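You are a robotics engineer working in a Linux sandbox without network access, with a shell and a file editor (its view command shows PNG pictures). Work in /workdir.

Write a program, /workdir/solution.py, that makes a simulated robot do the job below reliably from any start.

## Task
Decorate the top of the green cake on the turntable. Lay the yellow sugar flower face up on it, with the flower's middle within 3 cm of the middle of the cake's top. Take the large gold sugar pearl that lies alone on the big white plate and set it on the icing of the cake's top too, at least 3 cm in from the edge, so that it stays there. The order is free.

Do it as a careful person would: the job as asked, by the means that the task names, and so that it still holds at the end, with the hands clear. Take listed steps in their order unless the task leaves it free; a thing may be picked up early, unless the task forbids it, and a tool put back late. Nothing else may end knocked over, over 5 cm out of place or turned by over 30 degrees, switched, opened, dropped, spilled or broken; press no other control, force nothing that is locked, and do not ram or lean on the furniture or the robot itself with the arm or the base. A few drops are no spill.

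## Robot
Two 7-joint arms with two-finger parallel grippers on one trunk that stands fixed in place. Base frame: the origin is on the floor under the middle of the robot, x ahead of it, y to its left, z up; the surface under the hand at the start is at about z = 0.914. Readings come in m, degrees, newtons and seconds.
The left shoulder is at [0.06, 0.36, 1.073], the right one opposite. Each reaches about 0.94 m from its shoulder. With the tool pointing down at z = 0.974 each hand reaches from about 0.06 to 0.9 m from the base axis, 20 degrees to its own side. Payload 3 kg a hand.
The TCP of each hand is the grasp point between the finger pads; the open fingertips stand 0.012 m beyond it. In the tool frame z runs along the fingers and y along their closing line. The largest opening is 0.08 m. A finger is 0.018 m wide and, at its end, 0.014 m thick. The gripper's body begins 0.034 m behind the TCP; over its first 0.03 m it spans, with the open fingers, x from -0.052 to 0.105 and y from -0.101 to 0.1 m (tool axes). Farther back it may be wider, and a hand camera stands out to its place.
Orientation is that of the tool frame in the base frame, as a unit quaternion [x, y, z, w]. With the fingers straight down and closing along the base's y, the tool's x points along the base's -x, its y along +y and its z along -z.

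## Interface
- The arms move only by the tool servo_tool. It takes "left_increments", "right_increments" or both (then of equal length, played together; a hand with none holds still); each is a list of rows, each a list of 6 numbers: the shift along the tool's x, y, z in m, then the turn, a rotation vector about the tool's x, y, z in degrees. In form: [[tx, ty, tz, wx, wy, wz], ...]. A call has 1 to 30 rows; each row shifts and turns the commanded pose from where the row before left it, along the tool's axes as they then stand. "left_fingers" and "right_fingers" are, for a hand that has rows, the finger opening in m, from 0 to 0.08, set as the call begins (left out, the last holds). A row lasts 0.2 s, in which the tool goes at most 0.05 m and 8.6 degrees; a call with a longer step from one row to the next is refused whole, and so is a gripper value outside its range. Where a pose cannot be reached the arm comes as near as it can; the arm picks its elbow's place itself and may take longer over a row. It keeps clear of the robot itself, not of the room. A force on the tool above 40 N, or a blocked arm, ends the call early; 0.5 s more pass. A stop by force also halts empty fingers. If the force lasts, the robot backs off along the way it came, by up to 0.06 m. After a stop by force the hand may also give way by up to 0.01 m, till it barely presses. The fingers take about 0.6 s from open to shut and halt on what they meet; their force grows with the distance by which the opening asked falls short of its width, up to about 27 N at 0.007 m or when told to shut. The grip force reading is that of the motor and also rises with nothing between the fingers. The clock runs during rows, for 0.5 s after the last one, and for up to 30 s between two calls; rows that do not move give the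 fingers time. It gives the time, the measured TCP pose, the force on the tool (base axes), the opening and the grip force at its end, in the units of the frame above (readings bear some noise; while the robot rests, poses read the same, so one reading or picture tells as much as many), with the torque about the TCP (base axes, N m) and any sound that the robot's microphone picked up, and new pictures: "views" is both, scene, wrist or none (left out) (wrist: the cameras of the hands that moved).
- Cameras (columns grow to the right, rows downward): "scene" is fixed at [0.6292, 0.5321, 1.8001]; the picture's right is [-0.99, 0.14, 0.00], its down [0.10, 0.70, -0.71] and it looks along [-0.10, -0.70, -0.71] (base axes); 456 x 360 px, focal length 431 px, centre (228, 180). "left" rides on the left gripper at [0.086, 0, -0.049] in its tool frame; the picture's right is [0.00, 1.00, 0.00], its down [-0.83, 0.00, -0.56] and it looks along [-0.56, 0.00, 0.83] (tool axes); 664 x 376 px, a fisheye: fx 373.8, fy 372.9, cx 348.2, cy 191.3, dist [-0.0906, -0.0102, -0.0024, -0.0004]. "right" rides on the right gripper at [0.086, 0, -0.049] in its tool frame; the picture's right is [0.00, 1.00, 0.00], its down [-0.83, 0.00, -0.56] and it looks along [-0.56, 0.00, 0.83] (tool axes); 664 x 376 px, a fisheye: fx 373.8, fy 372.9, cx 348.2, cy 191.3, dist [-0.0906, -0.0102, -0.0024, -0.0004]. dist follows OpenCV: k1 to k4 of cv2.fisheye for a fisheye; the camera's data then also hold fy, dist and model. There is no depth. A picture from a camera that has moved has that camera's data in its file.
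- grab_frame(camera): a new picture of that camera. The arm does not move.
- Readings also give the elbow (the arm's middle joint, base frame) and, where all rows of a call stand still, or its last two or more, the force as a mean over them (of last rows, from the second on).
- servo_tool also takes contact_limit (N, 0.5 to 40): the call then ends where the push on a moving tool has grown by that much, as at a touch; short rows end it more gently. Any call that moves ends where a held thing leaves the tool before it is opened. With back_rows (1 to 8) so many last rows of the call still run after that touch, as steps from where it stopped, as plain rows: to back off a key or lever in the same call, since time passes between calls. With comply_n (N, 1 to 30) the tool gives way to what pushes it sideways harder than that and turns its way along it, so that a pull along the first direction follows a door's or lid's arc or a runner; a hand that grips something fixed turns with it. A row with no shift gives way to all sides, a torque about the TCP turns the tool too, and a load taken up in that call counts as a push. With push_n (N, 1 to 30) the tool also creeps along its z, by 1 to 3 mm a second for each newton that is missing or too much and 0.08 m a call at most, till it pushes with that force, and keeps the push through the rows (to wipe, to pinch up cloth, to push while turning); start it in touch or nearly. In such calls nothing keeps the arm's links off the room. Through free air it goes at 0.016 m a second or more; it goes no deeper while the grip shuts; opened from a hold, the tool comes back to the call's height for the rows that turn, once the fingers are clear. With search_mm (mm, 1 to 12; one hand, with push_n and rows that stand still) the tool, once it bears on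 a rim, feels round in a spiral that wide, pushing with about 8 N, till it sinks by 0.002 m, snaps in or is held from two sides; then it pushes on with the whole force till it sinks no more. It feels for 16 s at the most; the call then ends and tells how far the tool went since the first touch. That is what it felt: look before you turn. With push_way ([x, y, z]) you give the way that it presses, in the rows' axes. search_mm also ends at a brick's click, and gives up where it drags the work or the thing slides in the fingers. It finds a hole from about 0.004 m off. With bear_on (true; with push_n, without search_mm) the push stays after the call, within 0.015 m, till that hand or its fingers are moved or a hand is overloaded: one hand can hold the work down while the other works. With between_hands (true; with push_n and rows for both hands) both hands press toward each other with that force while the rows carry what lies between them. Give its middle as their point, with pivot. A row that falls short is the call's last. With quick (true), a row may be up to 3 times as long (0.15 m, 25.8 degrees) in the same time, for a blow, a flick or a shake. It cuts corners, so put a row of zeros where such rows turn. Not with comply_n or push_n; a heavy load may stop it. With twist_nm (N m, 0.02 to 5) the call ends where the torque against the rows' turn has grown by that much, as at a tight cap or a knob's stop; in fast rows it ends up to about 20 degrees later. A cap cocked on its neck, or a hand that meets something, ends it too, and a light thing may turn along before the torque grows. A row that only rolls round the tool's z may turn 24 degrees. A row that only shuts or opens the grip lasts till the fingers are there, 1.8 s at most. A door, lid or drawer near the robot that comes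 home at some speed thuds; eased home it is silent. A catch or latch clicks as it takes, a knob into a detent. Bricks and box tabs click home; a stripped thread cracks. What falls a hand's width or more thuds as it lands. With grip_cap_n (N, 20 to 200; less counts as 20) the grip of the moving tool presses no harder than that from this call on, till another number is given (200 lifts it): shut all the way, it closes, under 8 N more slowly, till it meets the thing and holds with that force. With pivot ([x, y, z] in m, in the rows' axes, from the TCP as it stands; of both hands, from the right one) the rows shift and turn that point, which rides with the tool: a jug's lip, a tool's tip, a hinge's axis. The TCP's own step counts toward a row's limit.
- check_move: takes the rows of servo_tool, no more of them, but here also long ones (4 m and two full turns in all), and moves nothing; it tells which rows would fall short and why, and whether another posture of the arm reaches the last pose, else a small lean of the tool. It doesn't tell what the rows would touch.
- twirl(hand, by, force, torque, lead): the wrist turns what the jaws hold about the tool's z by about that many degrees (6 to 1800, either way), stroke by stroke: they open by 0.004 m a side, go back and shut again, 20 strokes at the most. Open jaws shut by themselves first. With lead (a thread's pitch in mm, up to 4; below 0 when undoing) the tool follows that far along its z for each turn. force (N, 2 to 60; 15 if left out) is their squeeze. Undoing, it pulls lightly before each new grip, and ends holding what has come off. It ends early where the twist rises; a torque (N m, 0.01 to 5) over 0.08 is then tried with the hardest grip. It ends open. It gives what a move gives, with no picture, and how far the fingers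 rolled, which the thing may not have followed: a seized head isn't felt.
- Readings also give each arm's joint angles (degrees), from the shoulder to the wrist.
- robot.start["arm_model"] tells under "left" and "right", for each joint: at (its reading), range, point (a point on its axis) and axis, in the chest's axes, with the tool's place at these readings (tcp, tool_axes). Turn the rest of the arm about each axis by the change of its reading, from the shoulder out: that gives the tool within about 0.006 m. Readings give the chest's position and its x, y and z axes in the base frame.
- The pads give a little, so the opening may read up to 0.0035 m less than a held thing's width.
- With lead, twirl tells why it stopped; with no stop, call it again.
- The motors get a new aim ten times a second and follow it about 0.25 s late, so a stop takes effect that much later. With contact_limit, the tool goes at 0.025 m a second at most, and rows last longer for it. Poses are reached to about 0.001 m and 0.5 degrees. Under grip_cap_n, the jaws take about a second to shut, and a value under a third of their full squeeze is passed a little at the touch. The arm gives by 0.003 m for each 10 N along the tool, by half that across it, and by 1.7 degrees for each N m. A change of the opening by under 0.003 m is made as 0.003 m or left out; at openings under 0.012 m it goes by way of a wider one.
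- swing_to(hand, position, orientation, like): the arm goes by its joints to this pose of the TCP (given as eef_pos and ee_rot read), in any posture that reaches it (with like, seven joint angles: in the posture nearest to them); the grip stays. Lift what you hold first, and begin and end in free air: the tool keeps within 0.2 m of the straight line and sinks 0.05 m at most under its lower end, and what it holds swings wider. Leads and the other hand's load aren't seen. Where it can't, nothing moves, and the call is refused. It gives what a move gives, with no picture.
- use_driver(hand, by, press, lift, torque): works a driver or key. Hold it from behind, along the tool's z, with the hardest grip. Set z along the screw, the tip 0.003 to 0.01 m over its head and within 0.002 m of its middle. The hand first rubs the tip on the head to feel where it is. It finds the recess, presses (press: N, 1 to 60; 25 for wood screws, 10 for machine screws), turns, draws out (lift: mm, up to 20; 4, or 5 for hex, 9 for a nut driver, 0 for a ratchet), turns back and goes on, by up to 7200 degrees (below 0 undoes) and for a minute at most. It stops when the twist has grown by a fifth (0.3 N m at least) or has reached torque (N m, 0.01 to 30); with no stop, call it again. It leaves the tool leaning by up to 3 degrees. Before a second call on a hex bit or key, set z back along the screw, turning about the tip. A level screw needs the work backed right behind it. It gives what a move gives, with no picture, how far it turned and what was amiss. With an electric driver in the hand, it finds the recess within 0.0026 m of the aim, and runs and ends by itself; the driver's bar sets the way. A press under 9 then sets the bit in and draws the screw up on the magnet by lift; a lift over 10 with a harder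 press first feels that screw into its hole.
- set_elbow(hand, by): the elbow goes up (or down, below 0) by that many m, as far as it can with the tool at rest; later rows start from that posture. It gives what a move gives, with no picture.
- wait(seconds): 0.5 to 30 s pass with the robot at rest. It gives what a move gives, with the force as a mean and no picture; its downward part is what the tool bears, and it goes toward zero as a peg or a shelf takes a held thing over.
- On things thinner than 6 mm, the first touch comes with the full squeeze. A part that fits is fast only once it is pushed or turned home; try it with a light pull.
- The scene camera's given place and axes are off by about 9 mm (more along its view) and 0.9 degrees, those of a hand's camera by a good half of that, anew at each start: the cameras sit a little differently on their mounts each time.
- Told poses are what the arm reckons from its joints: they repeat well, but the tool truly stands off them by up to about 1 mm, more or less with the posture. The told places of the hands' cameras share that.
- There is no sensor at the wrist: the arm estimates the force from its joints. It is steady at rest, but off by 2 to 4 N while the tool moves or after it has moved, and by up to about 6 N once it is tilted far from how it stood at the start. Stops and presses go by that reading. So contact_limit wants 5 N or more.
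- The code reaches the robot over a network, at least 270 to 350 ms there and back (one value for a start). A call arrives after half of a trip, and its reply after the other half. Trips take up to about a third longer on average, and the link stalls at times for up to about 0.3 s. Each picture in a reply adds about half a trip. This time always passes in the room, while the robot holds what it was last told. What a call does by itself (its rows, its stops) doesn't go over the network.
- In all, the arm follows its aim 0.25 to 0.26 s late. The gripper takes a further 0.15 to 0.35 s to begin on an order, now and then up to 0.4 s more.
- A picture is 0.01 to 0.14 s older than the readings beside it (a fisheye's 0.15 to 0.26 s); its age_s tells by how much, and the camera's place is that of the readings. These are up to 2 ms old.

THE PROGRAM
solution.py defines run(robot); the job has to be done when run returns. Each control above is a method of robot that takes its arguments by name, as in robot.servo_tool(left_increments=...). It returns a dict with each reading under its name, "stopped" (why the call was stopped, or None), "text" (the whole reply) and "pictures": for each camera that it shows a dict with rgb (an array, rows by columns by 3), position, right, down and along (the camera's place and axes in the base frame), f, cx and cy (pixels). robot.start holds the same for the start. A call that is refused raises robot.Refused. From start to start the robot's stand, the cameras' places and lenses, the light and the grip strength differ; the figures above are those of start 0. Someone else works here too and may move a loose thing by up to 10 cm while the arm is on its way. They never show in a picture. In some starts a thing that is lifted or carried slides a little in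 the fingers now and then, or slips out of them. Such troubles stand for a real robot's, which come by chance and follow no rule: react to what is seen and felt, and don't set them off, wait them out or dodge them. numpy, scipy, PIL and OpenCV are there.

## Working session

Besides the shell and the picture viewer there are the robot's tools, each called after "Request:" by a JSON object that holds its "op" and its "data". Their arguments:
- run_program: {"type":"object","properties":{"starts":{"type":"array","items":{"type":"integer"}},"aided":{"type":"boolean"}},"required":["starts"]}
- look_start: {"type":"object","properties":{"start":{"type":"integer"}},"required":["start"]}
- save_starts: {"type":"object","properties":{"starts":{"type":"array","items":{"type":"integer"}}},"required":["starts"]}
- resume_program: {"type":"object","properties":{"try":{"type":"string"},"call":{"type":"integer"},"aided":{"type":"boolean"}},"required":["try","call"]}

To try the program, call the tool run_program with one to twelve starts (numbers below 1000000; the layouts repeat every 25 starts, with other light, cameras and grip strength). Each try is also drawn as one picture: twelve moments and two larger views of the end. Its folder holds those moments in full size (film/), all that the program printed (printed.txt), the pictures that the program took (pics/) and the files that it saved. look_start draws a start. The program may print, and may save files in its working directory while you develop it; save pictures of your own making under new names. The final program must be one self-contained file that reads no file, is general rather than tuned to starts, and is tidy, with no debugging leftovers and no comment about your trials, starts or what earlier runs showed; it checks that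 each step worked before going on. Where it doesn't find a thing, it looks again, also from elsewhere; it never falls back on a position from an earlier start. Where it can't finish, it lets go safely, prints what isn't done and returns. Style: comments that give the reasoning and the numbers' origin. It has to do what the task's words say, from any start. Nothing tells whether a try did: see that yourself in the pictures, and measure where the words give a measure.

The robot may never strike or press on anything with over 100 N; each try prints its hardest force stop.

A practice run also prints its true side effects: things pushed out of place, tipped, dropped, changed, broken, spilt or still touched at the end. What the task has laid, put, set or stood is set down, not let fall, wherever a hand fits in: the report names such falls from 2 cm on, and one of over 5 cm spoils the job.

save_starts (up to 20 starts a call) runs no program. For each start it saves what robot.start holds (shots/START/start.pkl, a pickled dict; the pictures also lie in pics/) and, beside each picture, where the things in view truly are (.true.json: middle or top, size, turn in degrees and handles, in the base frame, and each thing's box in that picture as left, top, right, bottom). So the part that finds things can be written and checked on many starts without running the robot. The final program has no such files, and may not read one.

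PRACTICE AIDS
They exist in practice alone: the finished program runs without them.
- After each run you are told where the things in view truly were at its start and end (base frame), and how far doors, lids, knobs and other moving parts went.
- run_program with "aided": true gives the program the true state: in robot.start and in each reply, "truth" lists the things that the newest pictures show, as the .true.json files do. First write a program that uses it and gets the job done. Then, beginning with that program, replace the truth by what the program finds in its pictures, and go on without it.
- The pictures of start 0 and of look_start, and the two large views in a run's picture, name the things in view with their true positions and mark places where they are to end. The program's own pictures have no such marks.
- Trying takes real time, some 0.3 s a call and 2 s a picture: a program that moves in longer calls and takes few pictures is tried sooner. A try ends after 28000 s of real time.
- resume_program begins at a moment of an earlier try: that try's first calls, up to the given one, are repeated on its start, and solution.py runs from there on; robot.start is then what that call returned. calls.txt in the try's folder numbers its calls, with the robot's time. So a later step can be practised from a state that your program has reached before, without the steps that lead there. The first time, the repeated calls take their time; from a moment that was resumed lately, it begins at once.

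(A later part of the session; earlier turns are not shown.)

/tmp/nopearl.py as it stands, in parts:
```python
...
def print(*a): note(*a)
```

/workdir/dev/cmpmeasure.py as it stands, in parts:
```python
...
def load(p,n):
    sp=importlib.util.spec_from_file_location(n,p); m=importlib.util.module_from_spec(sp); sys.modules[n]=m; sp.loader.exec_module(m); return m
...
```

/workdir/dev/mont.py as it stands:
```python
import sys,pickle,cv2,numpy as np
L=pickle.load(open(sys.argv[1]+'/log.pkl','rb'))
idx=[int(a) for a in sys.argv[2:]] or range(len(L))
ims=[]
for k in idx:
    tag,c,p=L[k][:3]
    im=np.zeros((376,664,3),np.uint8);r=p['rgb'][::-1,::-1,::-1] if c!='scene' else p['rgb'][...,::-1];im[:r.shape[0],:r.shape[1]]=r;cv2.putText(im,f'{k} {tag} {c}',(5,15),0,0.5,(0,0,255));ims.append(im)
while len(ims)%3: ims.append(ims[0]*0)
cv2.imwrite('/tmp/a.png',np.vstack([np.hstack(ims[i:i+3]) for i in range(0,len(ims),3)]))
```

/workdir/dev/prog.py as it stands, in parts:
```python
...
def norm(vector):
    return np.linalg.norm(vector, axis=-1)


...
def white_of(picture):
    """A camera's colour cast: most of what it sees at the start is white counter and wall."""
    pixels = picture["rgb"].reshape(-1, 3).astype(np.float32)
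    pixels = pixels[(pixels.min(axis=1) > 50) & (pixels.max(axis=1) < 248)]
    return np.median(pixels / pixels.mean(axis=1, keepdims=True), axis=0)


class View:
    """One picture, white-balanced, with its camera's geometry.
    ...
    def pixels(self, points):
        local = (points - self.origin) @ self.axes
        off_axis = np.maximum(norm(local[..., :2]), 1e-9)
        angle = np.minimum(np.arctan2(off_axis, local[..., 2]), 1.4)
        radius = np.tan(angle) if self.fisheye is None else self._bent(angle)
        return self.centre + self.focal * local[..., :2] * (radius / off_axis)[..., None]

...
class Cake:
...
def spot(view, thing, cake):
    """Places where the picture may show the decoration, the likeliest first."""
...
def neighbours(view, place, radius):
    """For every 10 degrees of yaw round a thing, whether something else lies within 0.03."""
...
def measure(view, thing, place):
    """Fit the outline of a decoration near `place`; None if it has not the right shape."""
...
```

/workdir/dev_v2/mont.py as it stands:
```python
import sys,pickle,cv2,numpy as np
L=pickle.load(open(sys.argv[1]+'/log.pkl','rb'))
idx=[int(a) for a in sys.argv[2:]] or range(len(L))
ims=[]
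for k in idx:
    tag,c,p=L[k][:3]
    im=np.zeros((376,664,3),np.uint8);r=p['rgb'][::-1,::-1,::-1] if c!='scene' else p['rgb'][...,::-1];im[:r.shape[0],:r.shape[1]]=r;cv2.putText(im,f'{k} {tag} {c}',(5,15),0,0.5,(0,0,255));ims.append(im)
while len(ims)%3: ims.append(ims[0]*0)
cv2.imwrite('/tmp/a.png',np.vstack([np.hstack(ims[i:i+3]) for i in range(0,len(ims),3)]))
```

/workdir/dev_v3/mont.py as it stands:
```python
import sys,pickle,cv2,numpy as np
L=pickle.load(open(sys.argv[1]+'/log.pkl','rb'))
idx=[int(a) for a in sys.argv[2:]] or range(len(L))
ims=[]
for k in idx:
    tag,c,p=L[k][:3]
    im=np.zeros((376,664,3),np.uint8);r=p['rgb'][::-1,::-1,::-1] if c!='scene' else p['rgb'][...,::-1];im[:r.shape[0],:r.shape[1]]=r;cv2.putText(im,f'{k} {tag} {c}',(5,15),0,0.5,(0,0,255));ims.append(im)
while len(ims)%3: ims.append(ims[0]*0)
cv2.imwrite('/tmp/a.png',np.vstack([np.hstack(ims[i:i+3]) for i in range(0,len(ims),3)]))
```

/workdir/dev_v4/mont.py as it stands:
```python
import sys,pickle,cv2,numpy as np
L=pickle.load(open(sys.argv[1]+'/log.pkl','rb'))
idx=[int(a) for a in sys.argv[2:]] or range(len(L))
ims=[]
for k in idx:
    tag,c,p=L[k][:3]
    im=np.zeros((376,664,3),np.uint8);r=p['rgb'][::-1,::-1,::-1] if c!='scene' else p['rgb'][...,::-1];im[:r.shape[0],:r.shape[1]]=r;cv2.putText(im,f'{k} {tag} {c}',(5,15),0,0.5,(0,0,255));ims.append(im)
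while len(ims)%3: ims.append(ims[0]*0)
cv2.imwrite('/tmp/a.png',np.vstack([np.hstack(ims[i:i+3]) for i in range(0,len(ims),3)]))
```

Request:
{"op": "run_program", "data": {"starts": [2,4,17], "aided": true}}

```text
start 2: the program ran to its end; ended at 648 s after 511 calls; force stops 0; side effects: flower broken; picture: runs/026_start2/film.png
truly, at the start (base frame, m): yellow sugar flower middle [0.54, -0.05, 0.918], turned -90.0 degrees; cake top top [0.835, -0.097, 1.197], turned -90.0 degrees; large gold pearl middle [0.51, 0.16, 0.927], turned -90.0 degrees
truly, at the end (base frame, m): yellow sugar flower middle [0.536, -0.036, 0.918], turned -84.0 degrees; cake top top [0.835, -0.097, 1.197], turned -90.0 degrees; large gold pearl middle [0.51, 0.16, 0.927], turned -90.0 degrees; pink icing comb middle [0.63, -0.2, 0.915], turned -90.0 degrees; small paint bowl middle [0.678, 0.079, 0.937], turned -90.0 degrees; side plate middle [0.51, 0.16, 0.924], turned -90.0 degrees; cake turntable middle [0.831, -0.105, 0.968], turned -90.0 degrees; turntable platter middle [0.831, -0.105, 1.037], turned to 0.0 degrees (shut 0.0, open 360.0); cake board middle [0.832, -0.099, 1.045], turned -90.0 degrees; wooden paint brush bristles middle [0.762, 0.18, 0.918], turned to 0.3 degrees (shut 0.0, open 55.0); green cake middle [0.835, -0.097, 1.122], turned -90.0 degrees; wide black brush bristles middle [0.62, 0.299, 0.92], turned to 0.4 degrees (shut 0.0, open 55.0); wooden paint brush middle [0.841, 0.214, 0.918], turned -156.0 degrees; white pearl dish middle [0.665, -0.44, 0.924], turned -90.0 degrees; wide black brush middle [0.614, 0.388, 0.919], turned -86.0 degrees
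truly, parts that move: wide black brush bristles turns from 0 (shut) to 55 (open) degrees: 0.4 at the start, 0.4 to 0.4 on the way, 0.4 at the end; turntable platter turns from 0 (shut) to 360 (open) degrees: 0 at the start, 0 to 0 on the way, 0 at the end; wooden paint brush bristles turns from 0 (shut) to 55 (open) degrees: 0.3 at the start, 0.3 to 0.3 on the way, 0.3 at the end; top tool cabinet drawer slides from 0 (shut) to 475 (open) mm: 0 at the start, 0 to 0 on the way, 0 at the end; fine red brush bristles turns from 0 (shut) to 55 (open) degrees: 0.3 at the start, 0.3 to 0.3 on the way, 0.3 at the end; third wall cupboard cupboard door turns from 0 (shut) to 94 (open) degrees: 0 at the start, 0 to 0 on the way, 0 at the end
0 0[31.3:1.2] -4[31.7:1.1] -2[31.7:0.4 30.8:0.0 29.7:0.1] 0[31.7:0.1 30.8:0.0 29.7:0.0] 2[31.7:0.1 30.8:0.1 29.7:0.1] 4[31.7:0.1 30.6:0.0 29.5:0.0] 6[31.7:0.1 30.6:0.1 29.5:0.1] 8[31.7:0.1 30.6:0.0 29.5:0.1]
18 -4[29.5:0.1 28.6:0.1 27.5:0.1] -2[29.5:0.1 28.4:0.1 27.5:0.1] 0[29.5:0.1 28.4:0.1 27.5:0.0] 2[29.5:0.2 28.4:0.1 27.5:0.0] 4[29.5:0.1 28.4:0.1 27.5:0.4] 6[29.5:0.1 28.4:0.1 27.5:0.1] 8[29.5:0.1 28.4:0.0 27.5:0.1]

start 4: the program ran to its end; ended at 450 s after 364 calls; force stops 0; side effects: none; picture: runs/026_start4/film.png
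truly, at the start (base frame, m): yellow sugar flower middle [0.49, -0.1, 0.918], turned -90.0 degrees; cake top top [0.785, -0.146, 1.197], turned -90.0 degrees
truly, at the end (base frame, m): yellow sugar flower middle [0.47, -0.169, 0.918], turned -77.0 degrees; pink icing comb middle [0.58, -0.25, 0.915], turned -90.0 degrees; small paint bowl middle [0.628, 0.03, 0.937], turned -90.0 degrees; side plate middle [0.46, 0.11, 0.924], turned -90.0 degrees; cake turntable middle [0.781, -0.155, 0.968], turned -90.0 degrees; turntable platter middle [0.781, -0.155, 1.037], turned to 0.0 degrees (shut 0.0, open 360.0); cake board middle [0.782, -0.149, 1.045], turned -90.0 degrees; green cake middle [0.785, -0.146, 1.122], turned -90.0 degrees; white pearl dish middle [0.615, -0.49, 0.924], turned -90.0 degrees; wide black brush bristles middle [0.57, 0.249, 0.92], turned to 0.4 degrees (shut 0.0, open 55.0)
truly, parts that move: wide black brush bristles turns from 0 (shut) to 55 (open) degrees: 0.4 at the start, 0.4 to 0.4 on the way, 0.4 at the end; turntable platter turns from 0 (shut) to 360 (open) degrees: 0 at the start, 0 to 0 on the way, 0 at the end; wooden paint brush bristles turns from 0 (shut) to 55 (open) degrees: 0.3 at the start, 0.3 to 0.3 on the way, 0.3 at the end; fine red brush bristles turns from 0 (shut) to 55 (open) degrees: 0.3 at the start, 0.3 to 0.3 on the way, 0.3 at the end; top tool cabinet drawer slides from 0 (shut) to 475 (open) mm: 0 at the start, 0 to 0 on the way, 0 at the end; third wall cupboard cupboard door turns from 0 (shut) to 94 (open) degrees: 0 at the start, 0 to 0 on the way, 0 at the end
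0 -4[31.5:1.1] -2[31.8:0.9] 0[30.2:4.2] 2[31.5:0.8] 4[31.8:0.5] 6[30.2:3.9] 8[31.5:0.8]
18 -4[30.0:1.2] -2[30.2:1.0] 0[30.0:1.9] 2[30.2:1.0] 4[30.5:0.8] 6[29.0:4.5] 8[30.0:0.9]

start 17: the program ran to its end; ended at 642 s after 502 calls; force stops 1, the hardest at 40 N; side effects: none; picture: runs/026_start17/film.png
truly, at the start (base frame, m): yellow sugar flower middle [0.54, -0.05, 0.918], turned -90.0 degrees; cake top top [0.835, -0.097, 1.197], turned -90.0 degrees; large gold pearl middle [0.51, 0.16, 0.927], turned -90.0 degrees
truly, at the end (base frame, m): yellow sugar flower middle [0.539, -0.047, 0.918], turned -87.0 degrees; cake top top [0.835, -0.097, 1.197], turned -90.0 degrees; large gold pearl middle [0.51, 0.16, 0.927], turned -90.0 degrees; pink icing comb middle [0.63, -0.2, 0.915], turned -90.0 degrees; small paint bowl middle [0.678, 0.079, 0.937], turned -90.0 degrees; side plate middle [0.51, 0.16, 0.924], turned -90.0 degrees; cake turntable middle [0.831, -0.105, 0.968], turned -90.0 degrees; turntable platter middle [0.831, -0.105, 1.037], turned to 0.0 degrees (shut 0.0, open 360.0); cake board middle [0.832, -0.099, 1.045], turned -90.0 degrees; green cake middle [0.835, -0.097, 1.122], turned -90.0 degrees; wide black brush bristles middle [0.62, 0.299, 0.92], turned to 0.4 degrees (shut 0.0, open 55.0); white pearl dish middle [0.665, -0.44, 0.924], turned -90.0 degrees; wooden paint brush middle [0.841, 0.214, 0.918], turned -156.0 degrees
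truly, parts that move: wide black brush bristles turns from 0 (shut) to 55 (open) degrees: 0.4 at the start, 0.4 to 0.4 on the way, 0.4 at the end; turntable platter turns from 0 (shut) to 360 (open) degrees: 0 at the start, 0 to 0 on the way, 0 at the end; wooden paint brush bristles turns from 0 (shut) to 55 (open) degrees: 0.3 at the start, 0.3 to 0.3 on the way, 0.3 at the end; fine red brush bristles turns from 0 (shut) to 55 (open) degrees: 0.3 at the start, 0.3 to 0.3 on the way, 0.3 at the end; top tool cabinet drawer slides from 0 (shut) to 475 (open) mm: 0 at the start, 0 to 0 on the way, 0 at the end; third wall cupboard cupboard door turns from 0 (shut) to 94 (open) degrees: 0 at the start, 0 to 0 on the way, 0 at the end
0 0[31.3:1.0] -4[31.6:0.8] -2[30.3:4.5] 0[31.6:0.6] 2[31.6:0.4 30.3:0.6] 4[30.9:0.1 30.3:0.2 29.6:1.0] 6[31.6:0.1 30.3:0.1 29.6:1.7] 8[31.6:0.1 30.6:0.0 28.2:4.3]
18 -4[29.9:1.4] -2[29.9:0.1 28.9:0.1 28.6:2.2] 0[29.2:0.1 29.2:0.1 34.7:0.1] 2[29.6:0.1 28.9:0.5] 4[29.9:0.1 28.9:0.2 28.2:1.4] 6[30.3:0.1 29.2:0.1 27.2:5.1] 8[30.3:0.0 29.2:0.1 27.2:4.7]
```

```bash
cd /workdir && sed -n '/^touch/,$p' runs/026_start2/log.txt | grep -vE "^   pic" | sed -n '1,75p' | cut -c1-120 | awk '!/F=/ || /0\.0[0-9]+ *$/ || /g=[1-9]/ || /g=0.[4-9]/'; cat runs/026_start2/calls.txt | sed -n '60,70p' | cut -c1-200; ls runs/026_start2
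```

```text
touch 1.2 [0.2, 0.2, 0.2, 0.3, 0.4, 0.5, 2.5]
   .46 r t=54.4 [0.5408, -0.0479, 0.9293] F=[-0.3, 1.4, 0.6] w=0.0313 g=1.4 0.0314  
   .47 r t=55.5 [0.5409, -0.0482, 0.929] F=[-0.3, 1.4, 0.6] w=0.0313 g=1.2   
   .48 r t=56.6 [0.5409, -0.0482, 0.929] F=[-0.3, 1.4, 0.6] w=0.0313 g=1.0   
   .49 r t=57.6 [0.5409, -0.0482, 0.929] F=[-0.3, 1.4, 0.5] w=0.0313 g=1.8   
   .50 r t=58.7 [0.5409, -0.0482, 0.929] F=[-0.3, 1.3, 0.6] w=0.0313 g=1.0   
   .51 r t=60.4 [0.5408, -0.0481, 0.93] F=[-0.2, 1.2, 0.2] w=0.0443 g=0.1 0.044  
   TRUTH yellow sugar flower ([0.54, -0.048, 0.918], -90.0, 0)
   .67 r t=81.8 [0.5444, -0.0464, 0.9288] F=[-3.2, 2.0, 2.7] w=0.0524 g=1.0   
touch 1.1 [-1.5, -1.3, -1.3, -1.5, -1.6, -1.5, -1.0, 2.7]
   .69 r t=84.5 [0.5445, -0.0469, 0.9288] F=[-0.9, 1.5, -1.5] w=0.0317 g=0.5 0.0314  
   .70 r t=85.5 [0.5445, -0.0469, 0.9288] F=[-0.8, 1.5, -1.4] w=0.0317 g=0.9   
   .71 r t=86.5 [0.5445, -0.0469, 0.9288] F=[-0.9, 1.6, -1.4] w=0.0317 g=0.9   
   .72 r t=87.6 [0.5445, -0.0469, 0.9288] F=[-0.9, 1.6, -1.4] w=0.0317 g=1.4   
   .73 r t=88.6 [0.5445, -0.0469, 0.9288] F=[-0.9, 1.5, -1.4] w=0.0317 g=1.4   
   .74 r t=90.6 [0.5445, -0.0468, 0.9299] F=[-0.7, 1.6, -1.8] w=0.0436 g=0.0 0.044  
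   TRUTH yellow sugar flower ([0.54, -0.047, 0.918], -90.0, 0)
touch 0.8 [0.1, 0.2, 0.4, 0.2, 0.2, 0.0, 1.3, 2.5]
   .92 r t=119.7 [0.5412, -0.0455, 0.9287] F=[-0.9, 0.0, 2.9] w=0.0317 g=0.2 0.0314  
   .93 r t=120.8 [0.5412, -0.0455, 0.9287] F=[-0.9, 0.0, 2.9] w=0.0317 g=0.4   
   .94 r t=121.8 [0.5412, -0.0455, 0.9287] F=[-0.9, 0.0, 3.0] w=0.0317 g=0.4   
   .96 r t=123.9 [0.5412, -0.0455, 0.9287] F=[-0.9, 0.1, 3.0] w=0.0317 g=0.5   
   .97 r t=125.3 [0.5415, -0.0449, 0.9286] F=[-1.9, 0.3, 3.0] w=0.0445 g=0.1 0.045  
   .98 r t=127.6 [0.5414, -0.0453, 0.9286] F=[-0.2, 1.2, 0.4] w=0.0308 g=0.0 0.030399999999999996  
   .103 r t=133.5 [0.5414, -0.0452, 0.9286] F=[-0.4, 0.9, 3.2] w=0.0446 g=0.1 0.045  
   .104 r t=134.9 [0.5414, -0.0453, 0.9287] F=[0.0, 1.2, 0.6] w=0.0297 g=0.1 0.029399999999999996  
   .109 r t=140.9 [0.5414, -0.0452, 0.9287] F=[0.0, 1.2, 0.5] w=0.0437 g=0.0 0.044  
   TRUTH yellow sugar flower ([0.539, -0.045, 0.918], -90.0, 0)
60 73.2 s servo_tool
61 74.4 s servo_tool
62 75.6 s servo_tool
63 76.8 s servo_tool
64 78.1 s servo_tool
65 79.3 s servo_tool
66 80.6 s servo_tool
67 81.8 s servo_tool
68 83.1 s servo_tool
69 84.5 s servo_tool
70 85.5 s servo_tool
calls.txt
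film
film.png
log.pkl
log.txt
pics
printed.txt
solution.py
```

```bash
cd /workdir && python3 - <<'EOF'
import sys,pickle,cv2,numpy as np
sys.path.insert(0,'dev'); import prog as P
rows=[]
for run in ('026_start2','026_start17'):
    L=pickle.load(open(f'runs/{run}/log.pkl','rb')); t=[]
    for tag,c,p,d,tr in L[9:]:
        fl=[x for x in tr if x['name']=='yellow sugar flower']
        if not fl: continue
        v=P.View(p,np.ones(3)); cen=np.array(fl[0]['centre']); dist=np.linalg.norm(cen-v.origin)
        if dist>0.16: continue
        x,y=v.pixels(cen).astype(int); h=70
        im=p['rgb'][max(y-h,0):y+h,x-h:x+h][::-1,::-1,::-1]; im=np.clip(im*(210/np.percentile(im,90)),0,255).astype(np.uint8)
        t.append(cv2.resize(im,(180,180)))
    t=t[:5]+t[-3:]; rows.append(np.hstack(t))
    print({k:v for k,v in fl[0].items() if k not in ('box',)})
cv2.imwrite('/tmp/a.png',np.vstack(rows))
EOF
```

```text
{'name': 'yellow sugar flower', 'centre': [0.536, -0.036, 0.918], 'size': [0.032, 0.03, 0.008], 'yaw': -85.0, 'tilt': 0, 'foot_top_z': [0.914, 0.922]}
{'name': 'yellow sugar flower', 'centre': [0.54, -0.047, 0.918], 'size': [0.032, 0.03, 0.008], 'yaw': -87.0, 'tilt': 0, 'foot_top_z': [0.914, 0.922]}
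```

View /tmp/a.png

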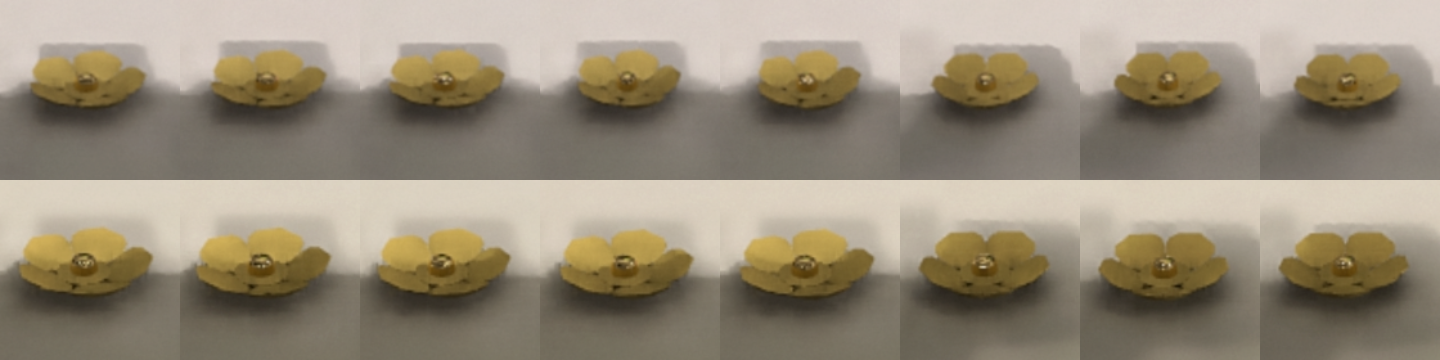

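```bash
cd /workdir && grep -vE "^   \.|^touch" runs/021_start5/log.txt | cut -c1-150 | sed -n '14,50p'; python3 - <<'EOF'
import sys,pickle,numpy as np,json,glob
sys.path.insert(0,'dev'); import prog as P
np.set_printoptions(precision=3,suppress=True)
L=pickle.load(open('runs/021_start5/log.pkl','rb'))
white=P.white_of(pickle.load(open('shots/5/start.pkl','rb'))['pictures']['right'])
for t in L[6][4]+L[7][4]:
    if any(k in t['name'] for k in ('board','platter','plate','green cake')): print({k:v for k,v in t.items() if k!='box'})
top=[np.array(t['top']) for l in L for t in l[4] if t['name']=='cake top'][0]-[0,0,0.0014]
cake=P.Cake(top,0.101,top)
for k in range(12,24):
    tag,c,p,d,t=L[k]
    if c!='right': continue
    v=P.View(p,white); sp=P.spot(v,P.FLOWER,cake)
    print(k,v.origin,[x['centre'] for x in t if 'flower' in x['name']],[(s,round(P.neighbours(v,s,0.016).mean(),2),P.measure(v,P.FLOWER,s) is not None) for s in sp])
EOF
python3 dev/mont.py runs/021_start5 13 14 15 16 17 18 19 20 21
```

```text
   pic 8 right
   pic 9 right
   pic 10 right
flower far [ 0.4886 -0.1523  0.92  ] 0.0153 near [ 0.486  -0.1518  0.92  ] 0.015 tri [ 0.49   -0.1516  0.9178] 0.0 [ -1. 160.  -0.]
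   pic 11 right
pinch flower 0.0314 [0.7, 1.0, 1.2, 1.3]
   pic 12 right
   TRUTH yellow sugar flower ([0.587, -0.197, 1.223], -90.0, 6)
recheck Cake(top=array([ 0.7796, -0.1973,  1.1942]), radius=np.float64(0.10141095368226127), home=array([ 0.7853, -0.1964,  1.1942]))
DROP 3 [ 0.6569 -0.1961  1.231 ]
   pic 13 right
   TRUTH yellow sugar flower ([0.666, -0.194, 1.05], -87.0, 0)
   TRUTH cake top ([0.786, -0.197, 1.197], -92.0, None)
Setback: the flower does not lie as it should.
   pic 14 right
   pic 15 right
   pic 16 right
   pic 17 right
   pic 18 right
   pic 19 right
   pic 20 right
   pic 21 right
   pic 22 left
   pic 23 scene
Setback: the flower is not to be seen.
   pic 24 right
   pic 25 right
   pic 26 right
   pic 27 right
   pic 28 right
   pic 29 right
   pic 30 right
   pic 31 right
   pic 32 right
   pic 33 left
   pic 34 scene
Setback: the flower is not to be seen.
{'name': 'green cake', 'centre': [0.785, -0.196, 1.122], 'size': [0.208, 0.208, 0.151], 'yaw': -90.0, 'tilt': 0, 'foot_top_z': [1.046, 1.197]}
{'name': 'cake board', 'centre': [0.782, -0.199, 1.045], 'size': [0.254, 0.254, 0.003], 'yaw': -90.0, 'tilt': 0, 'foot_top_z': [1.043, 1.046]}
{'name': 'turntable platter', 'centre': [0.781, -0.205, 1.037], 'handles': [[0.631, -0.205, 1.037]], 'moves': 'turns', 'axis': [0.0, 0.0, 1.0], 'pivot': [0.781, -0.205, 1.033], 'now': 0.0, 'shut_open': [0.0, 360.0]}
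{'name': 'side plate', 'centre': [0.46, 0.06, 0.924], 'size': [0.2, 0.197, 0.02], 'yaw': -90.0, 'tilt': 0, 'foot_top_z': [0.914, 0.934]}
{'name': 'green cake', 'centre': [0.785, -0.196, 1.122], 'size': [0.208, 0.208, 0.151], 'yaw': -90.0, 'tilt': 0, 'foot_top_z': [1.046, 1.197]}
{'name': 'cake board', 'centre': [0.782, -0.199, 1.045], 'size': [0.254, 0.254, 0.003], 'yaw': -90.0, 'tilt': 0, 'foot_top_z': [1.043, 1.046]}
{'name': 'turntable platter', 'centre': [0.781, -0.205, 1.037], 'handles': [[0.631, -0.205, 1.037]], 'moves': 'turns', 'axis': [0.0, 0.0, 1.0], 'pivot': [0.781, -0.205, 1.033], 'now': 0.0, 'shut_open': [0.0, 360.0]}
{'name': 'third wall cupboard cupboard door', 'centre': [0.78, -0.188, 1.746], 'handles': [[0.733, -0.348, 1.495]], 'moves': 'turns', 'axis': [0.0, 0.0, -1.0], 'pivot': [0.771, 0.008, 1.747], 'now': 0.0, 'shut_open': [0.0, 94.0]}
12 [ 0.487 -0.197  1.238] [[0.587, -0.197, 1.223]] []
13 [ 0.562 -0.197  1.345] [[0.666, -0.194, 1.05]] []
14 [ 0.562 -0.197  1.344] [[0.666, -0.194, 1.05]] []
15 [ 0.321 -0.048  1.263] [[0.666, -0.194, 1.05]] []
16 [ 0.321 -0.397  1.264] [[0.666, -0.194, 1.05]] []
17 [0.32  0.152 1.261] [[0.666, -0.194, 1.05]] [(array([ 0.677, -0.209,  1.048]), np.float64(0.81), True)]
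18 [0.487 0.052 1.202] [[0.666, -0.194, 1.05]] [(array([ 0.67 , -0.203,  1.048]), np.float64(0.78), True)]
19 [ 0.485 -0.447  1.2  ] [[0.666, -0.194, 1.05]] [(array([ 0.676, -0.178,  1.048]), np.float64(0.86), True)]
20 [ 0.364 -0.197  1.118] [[0.666, -0.194, 1.05]] []
21 [ 0.561 -0.198  1.344] [[0.666, -0.194, 1.05]] []
```

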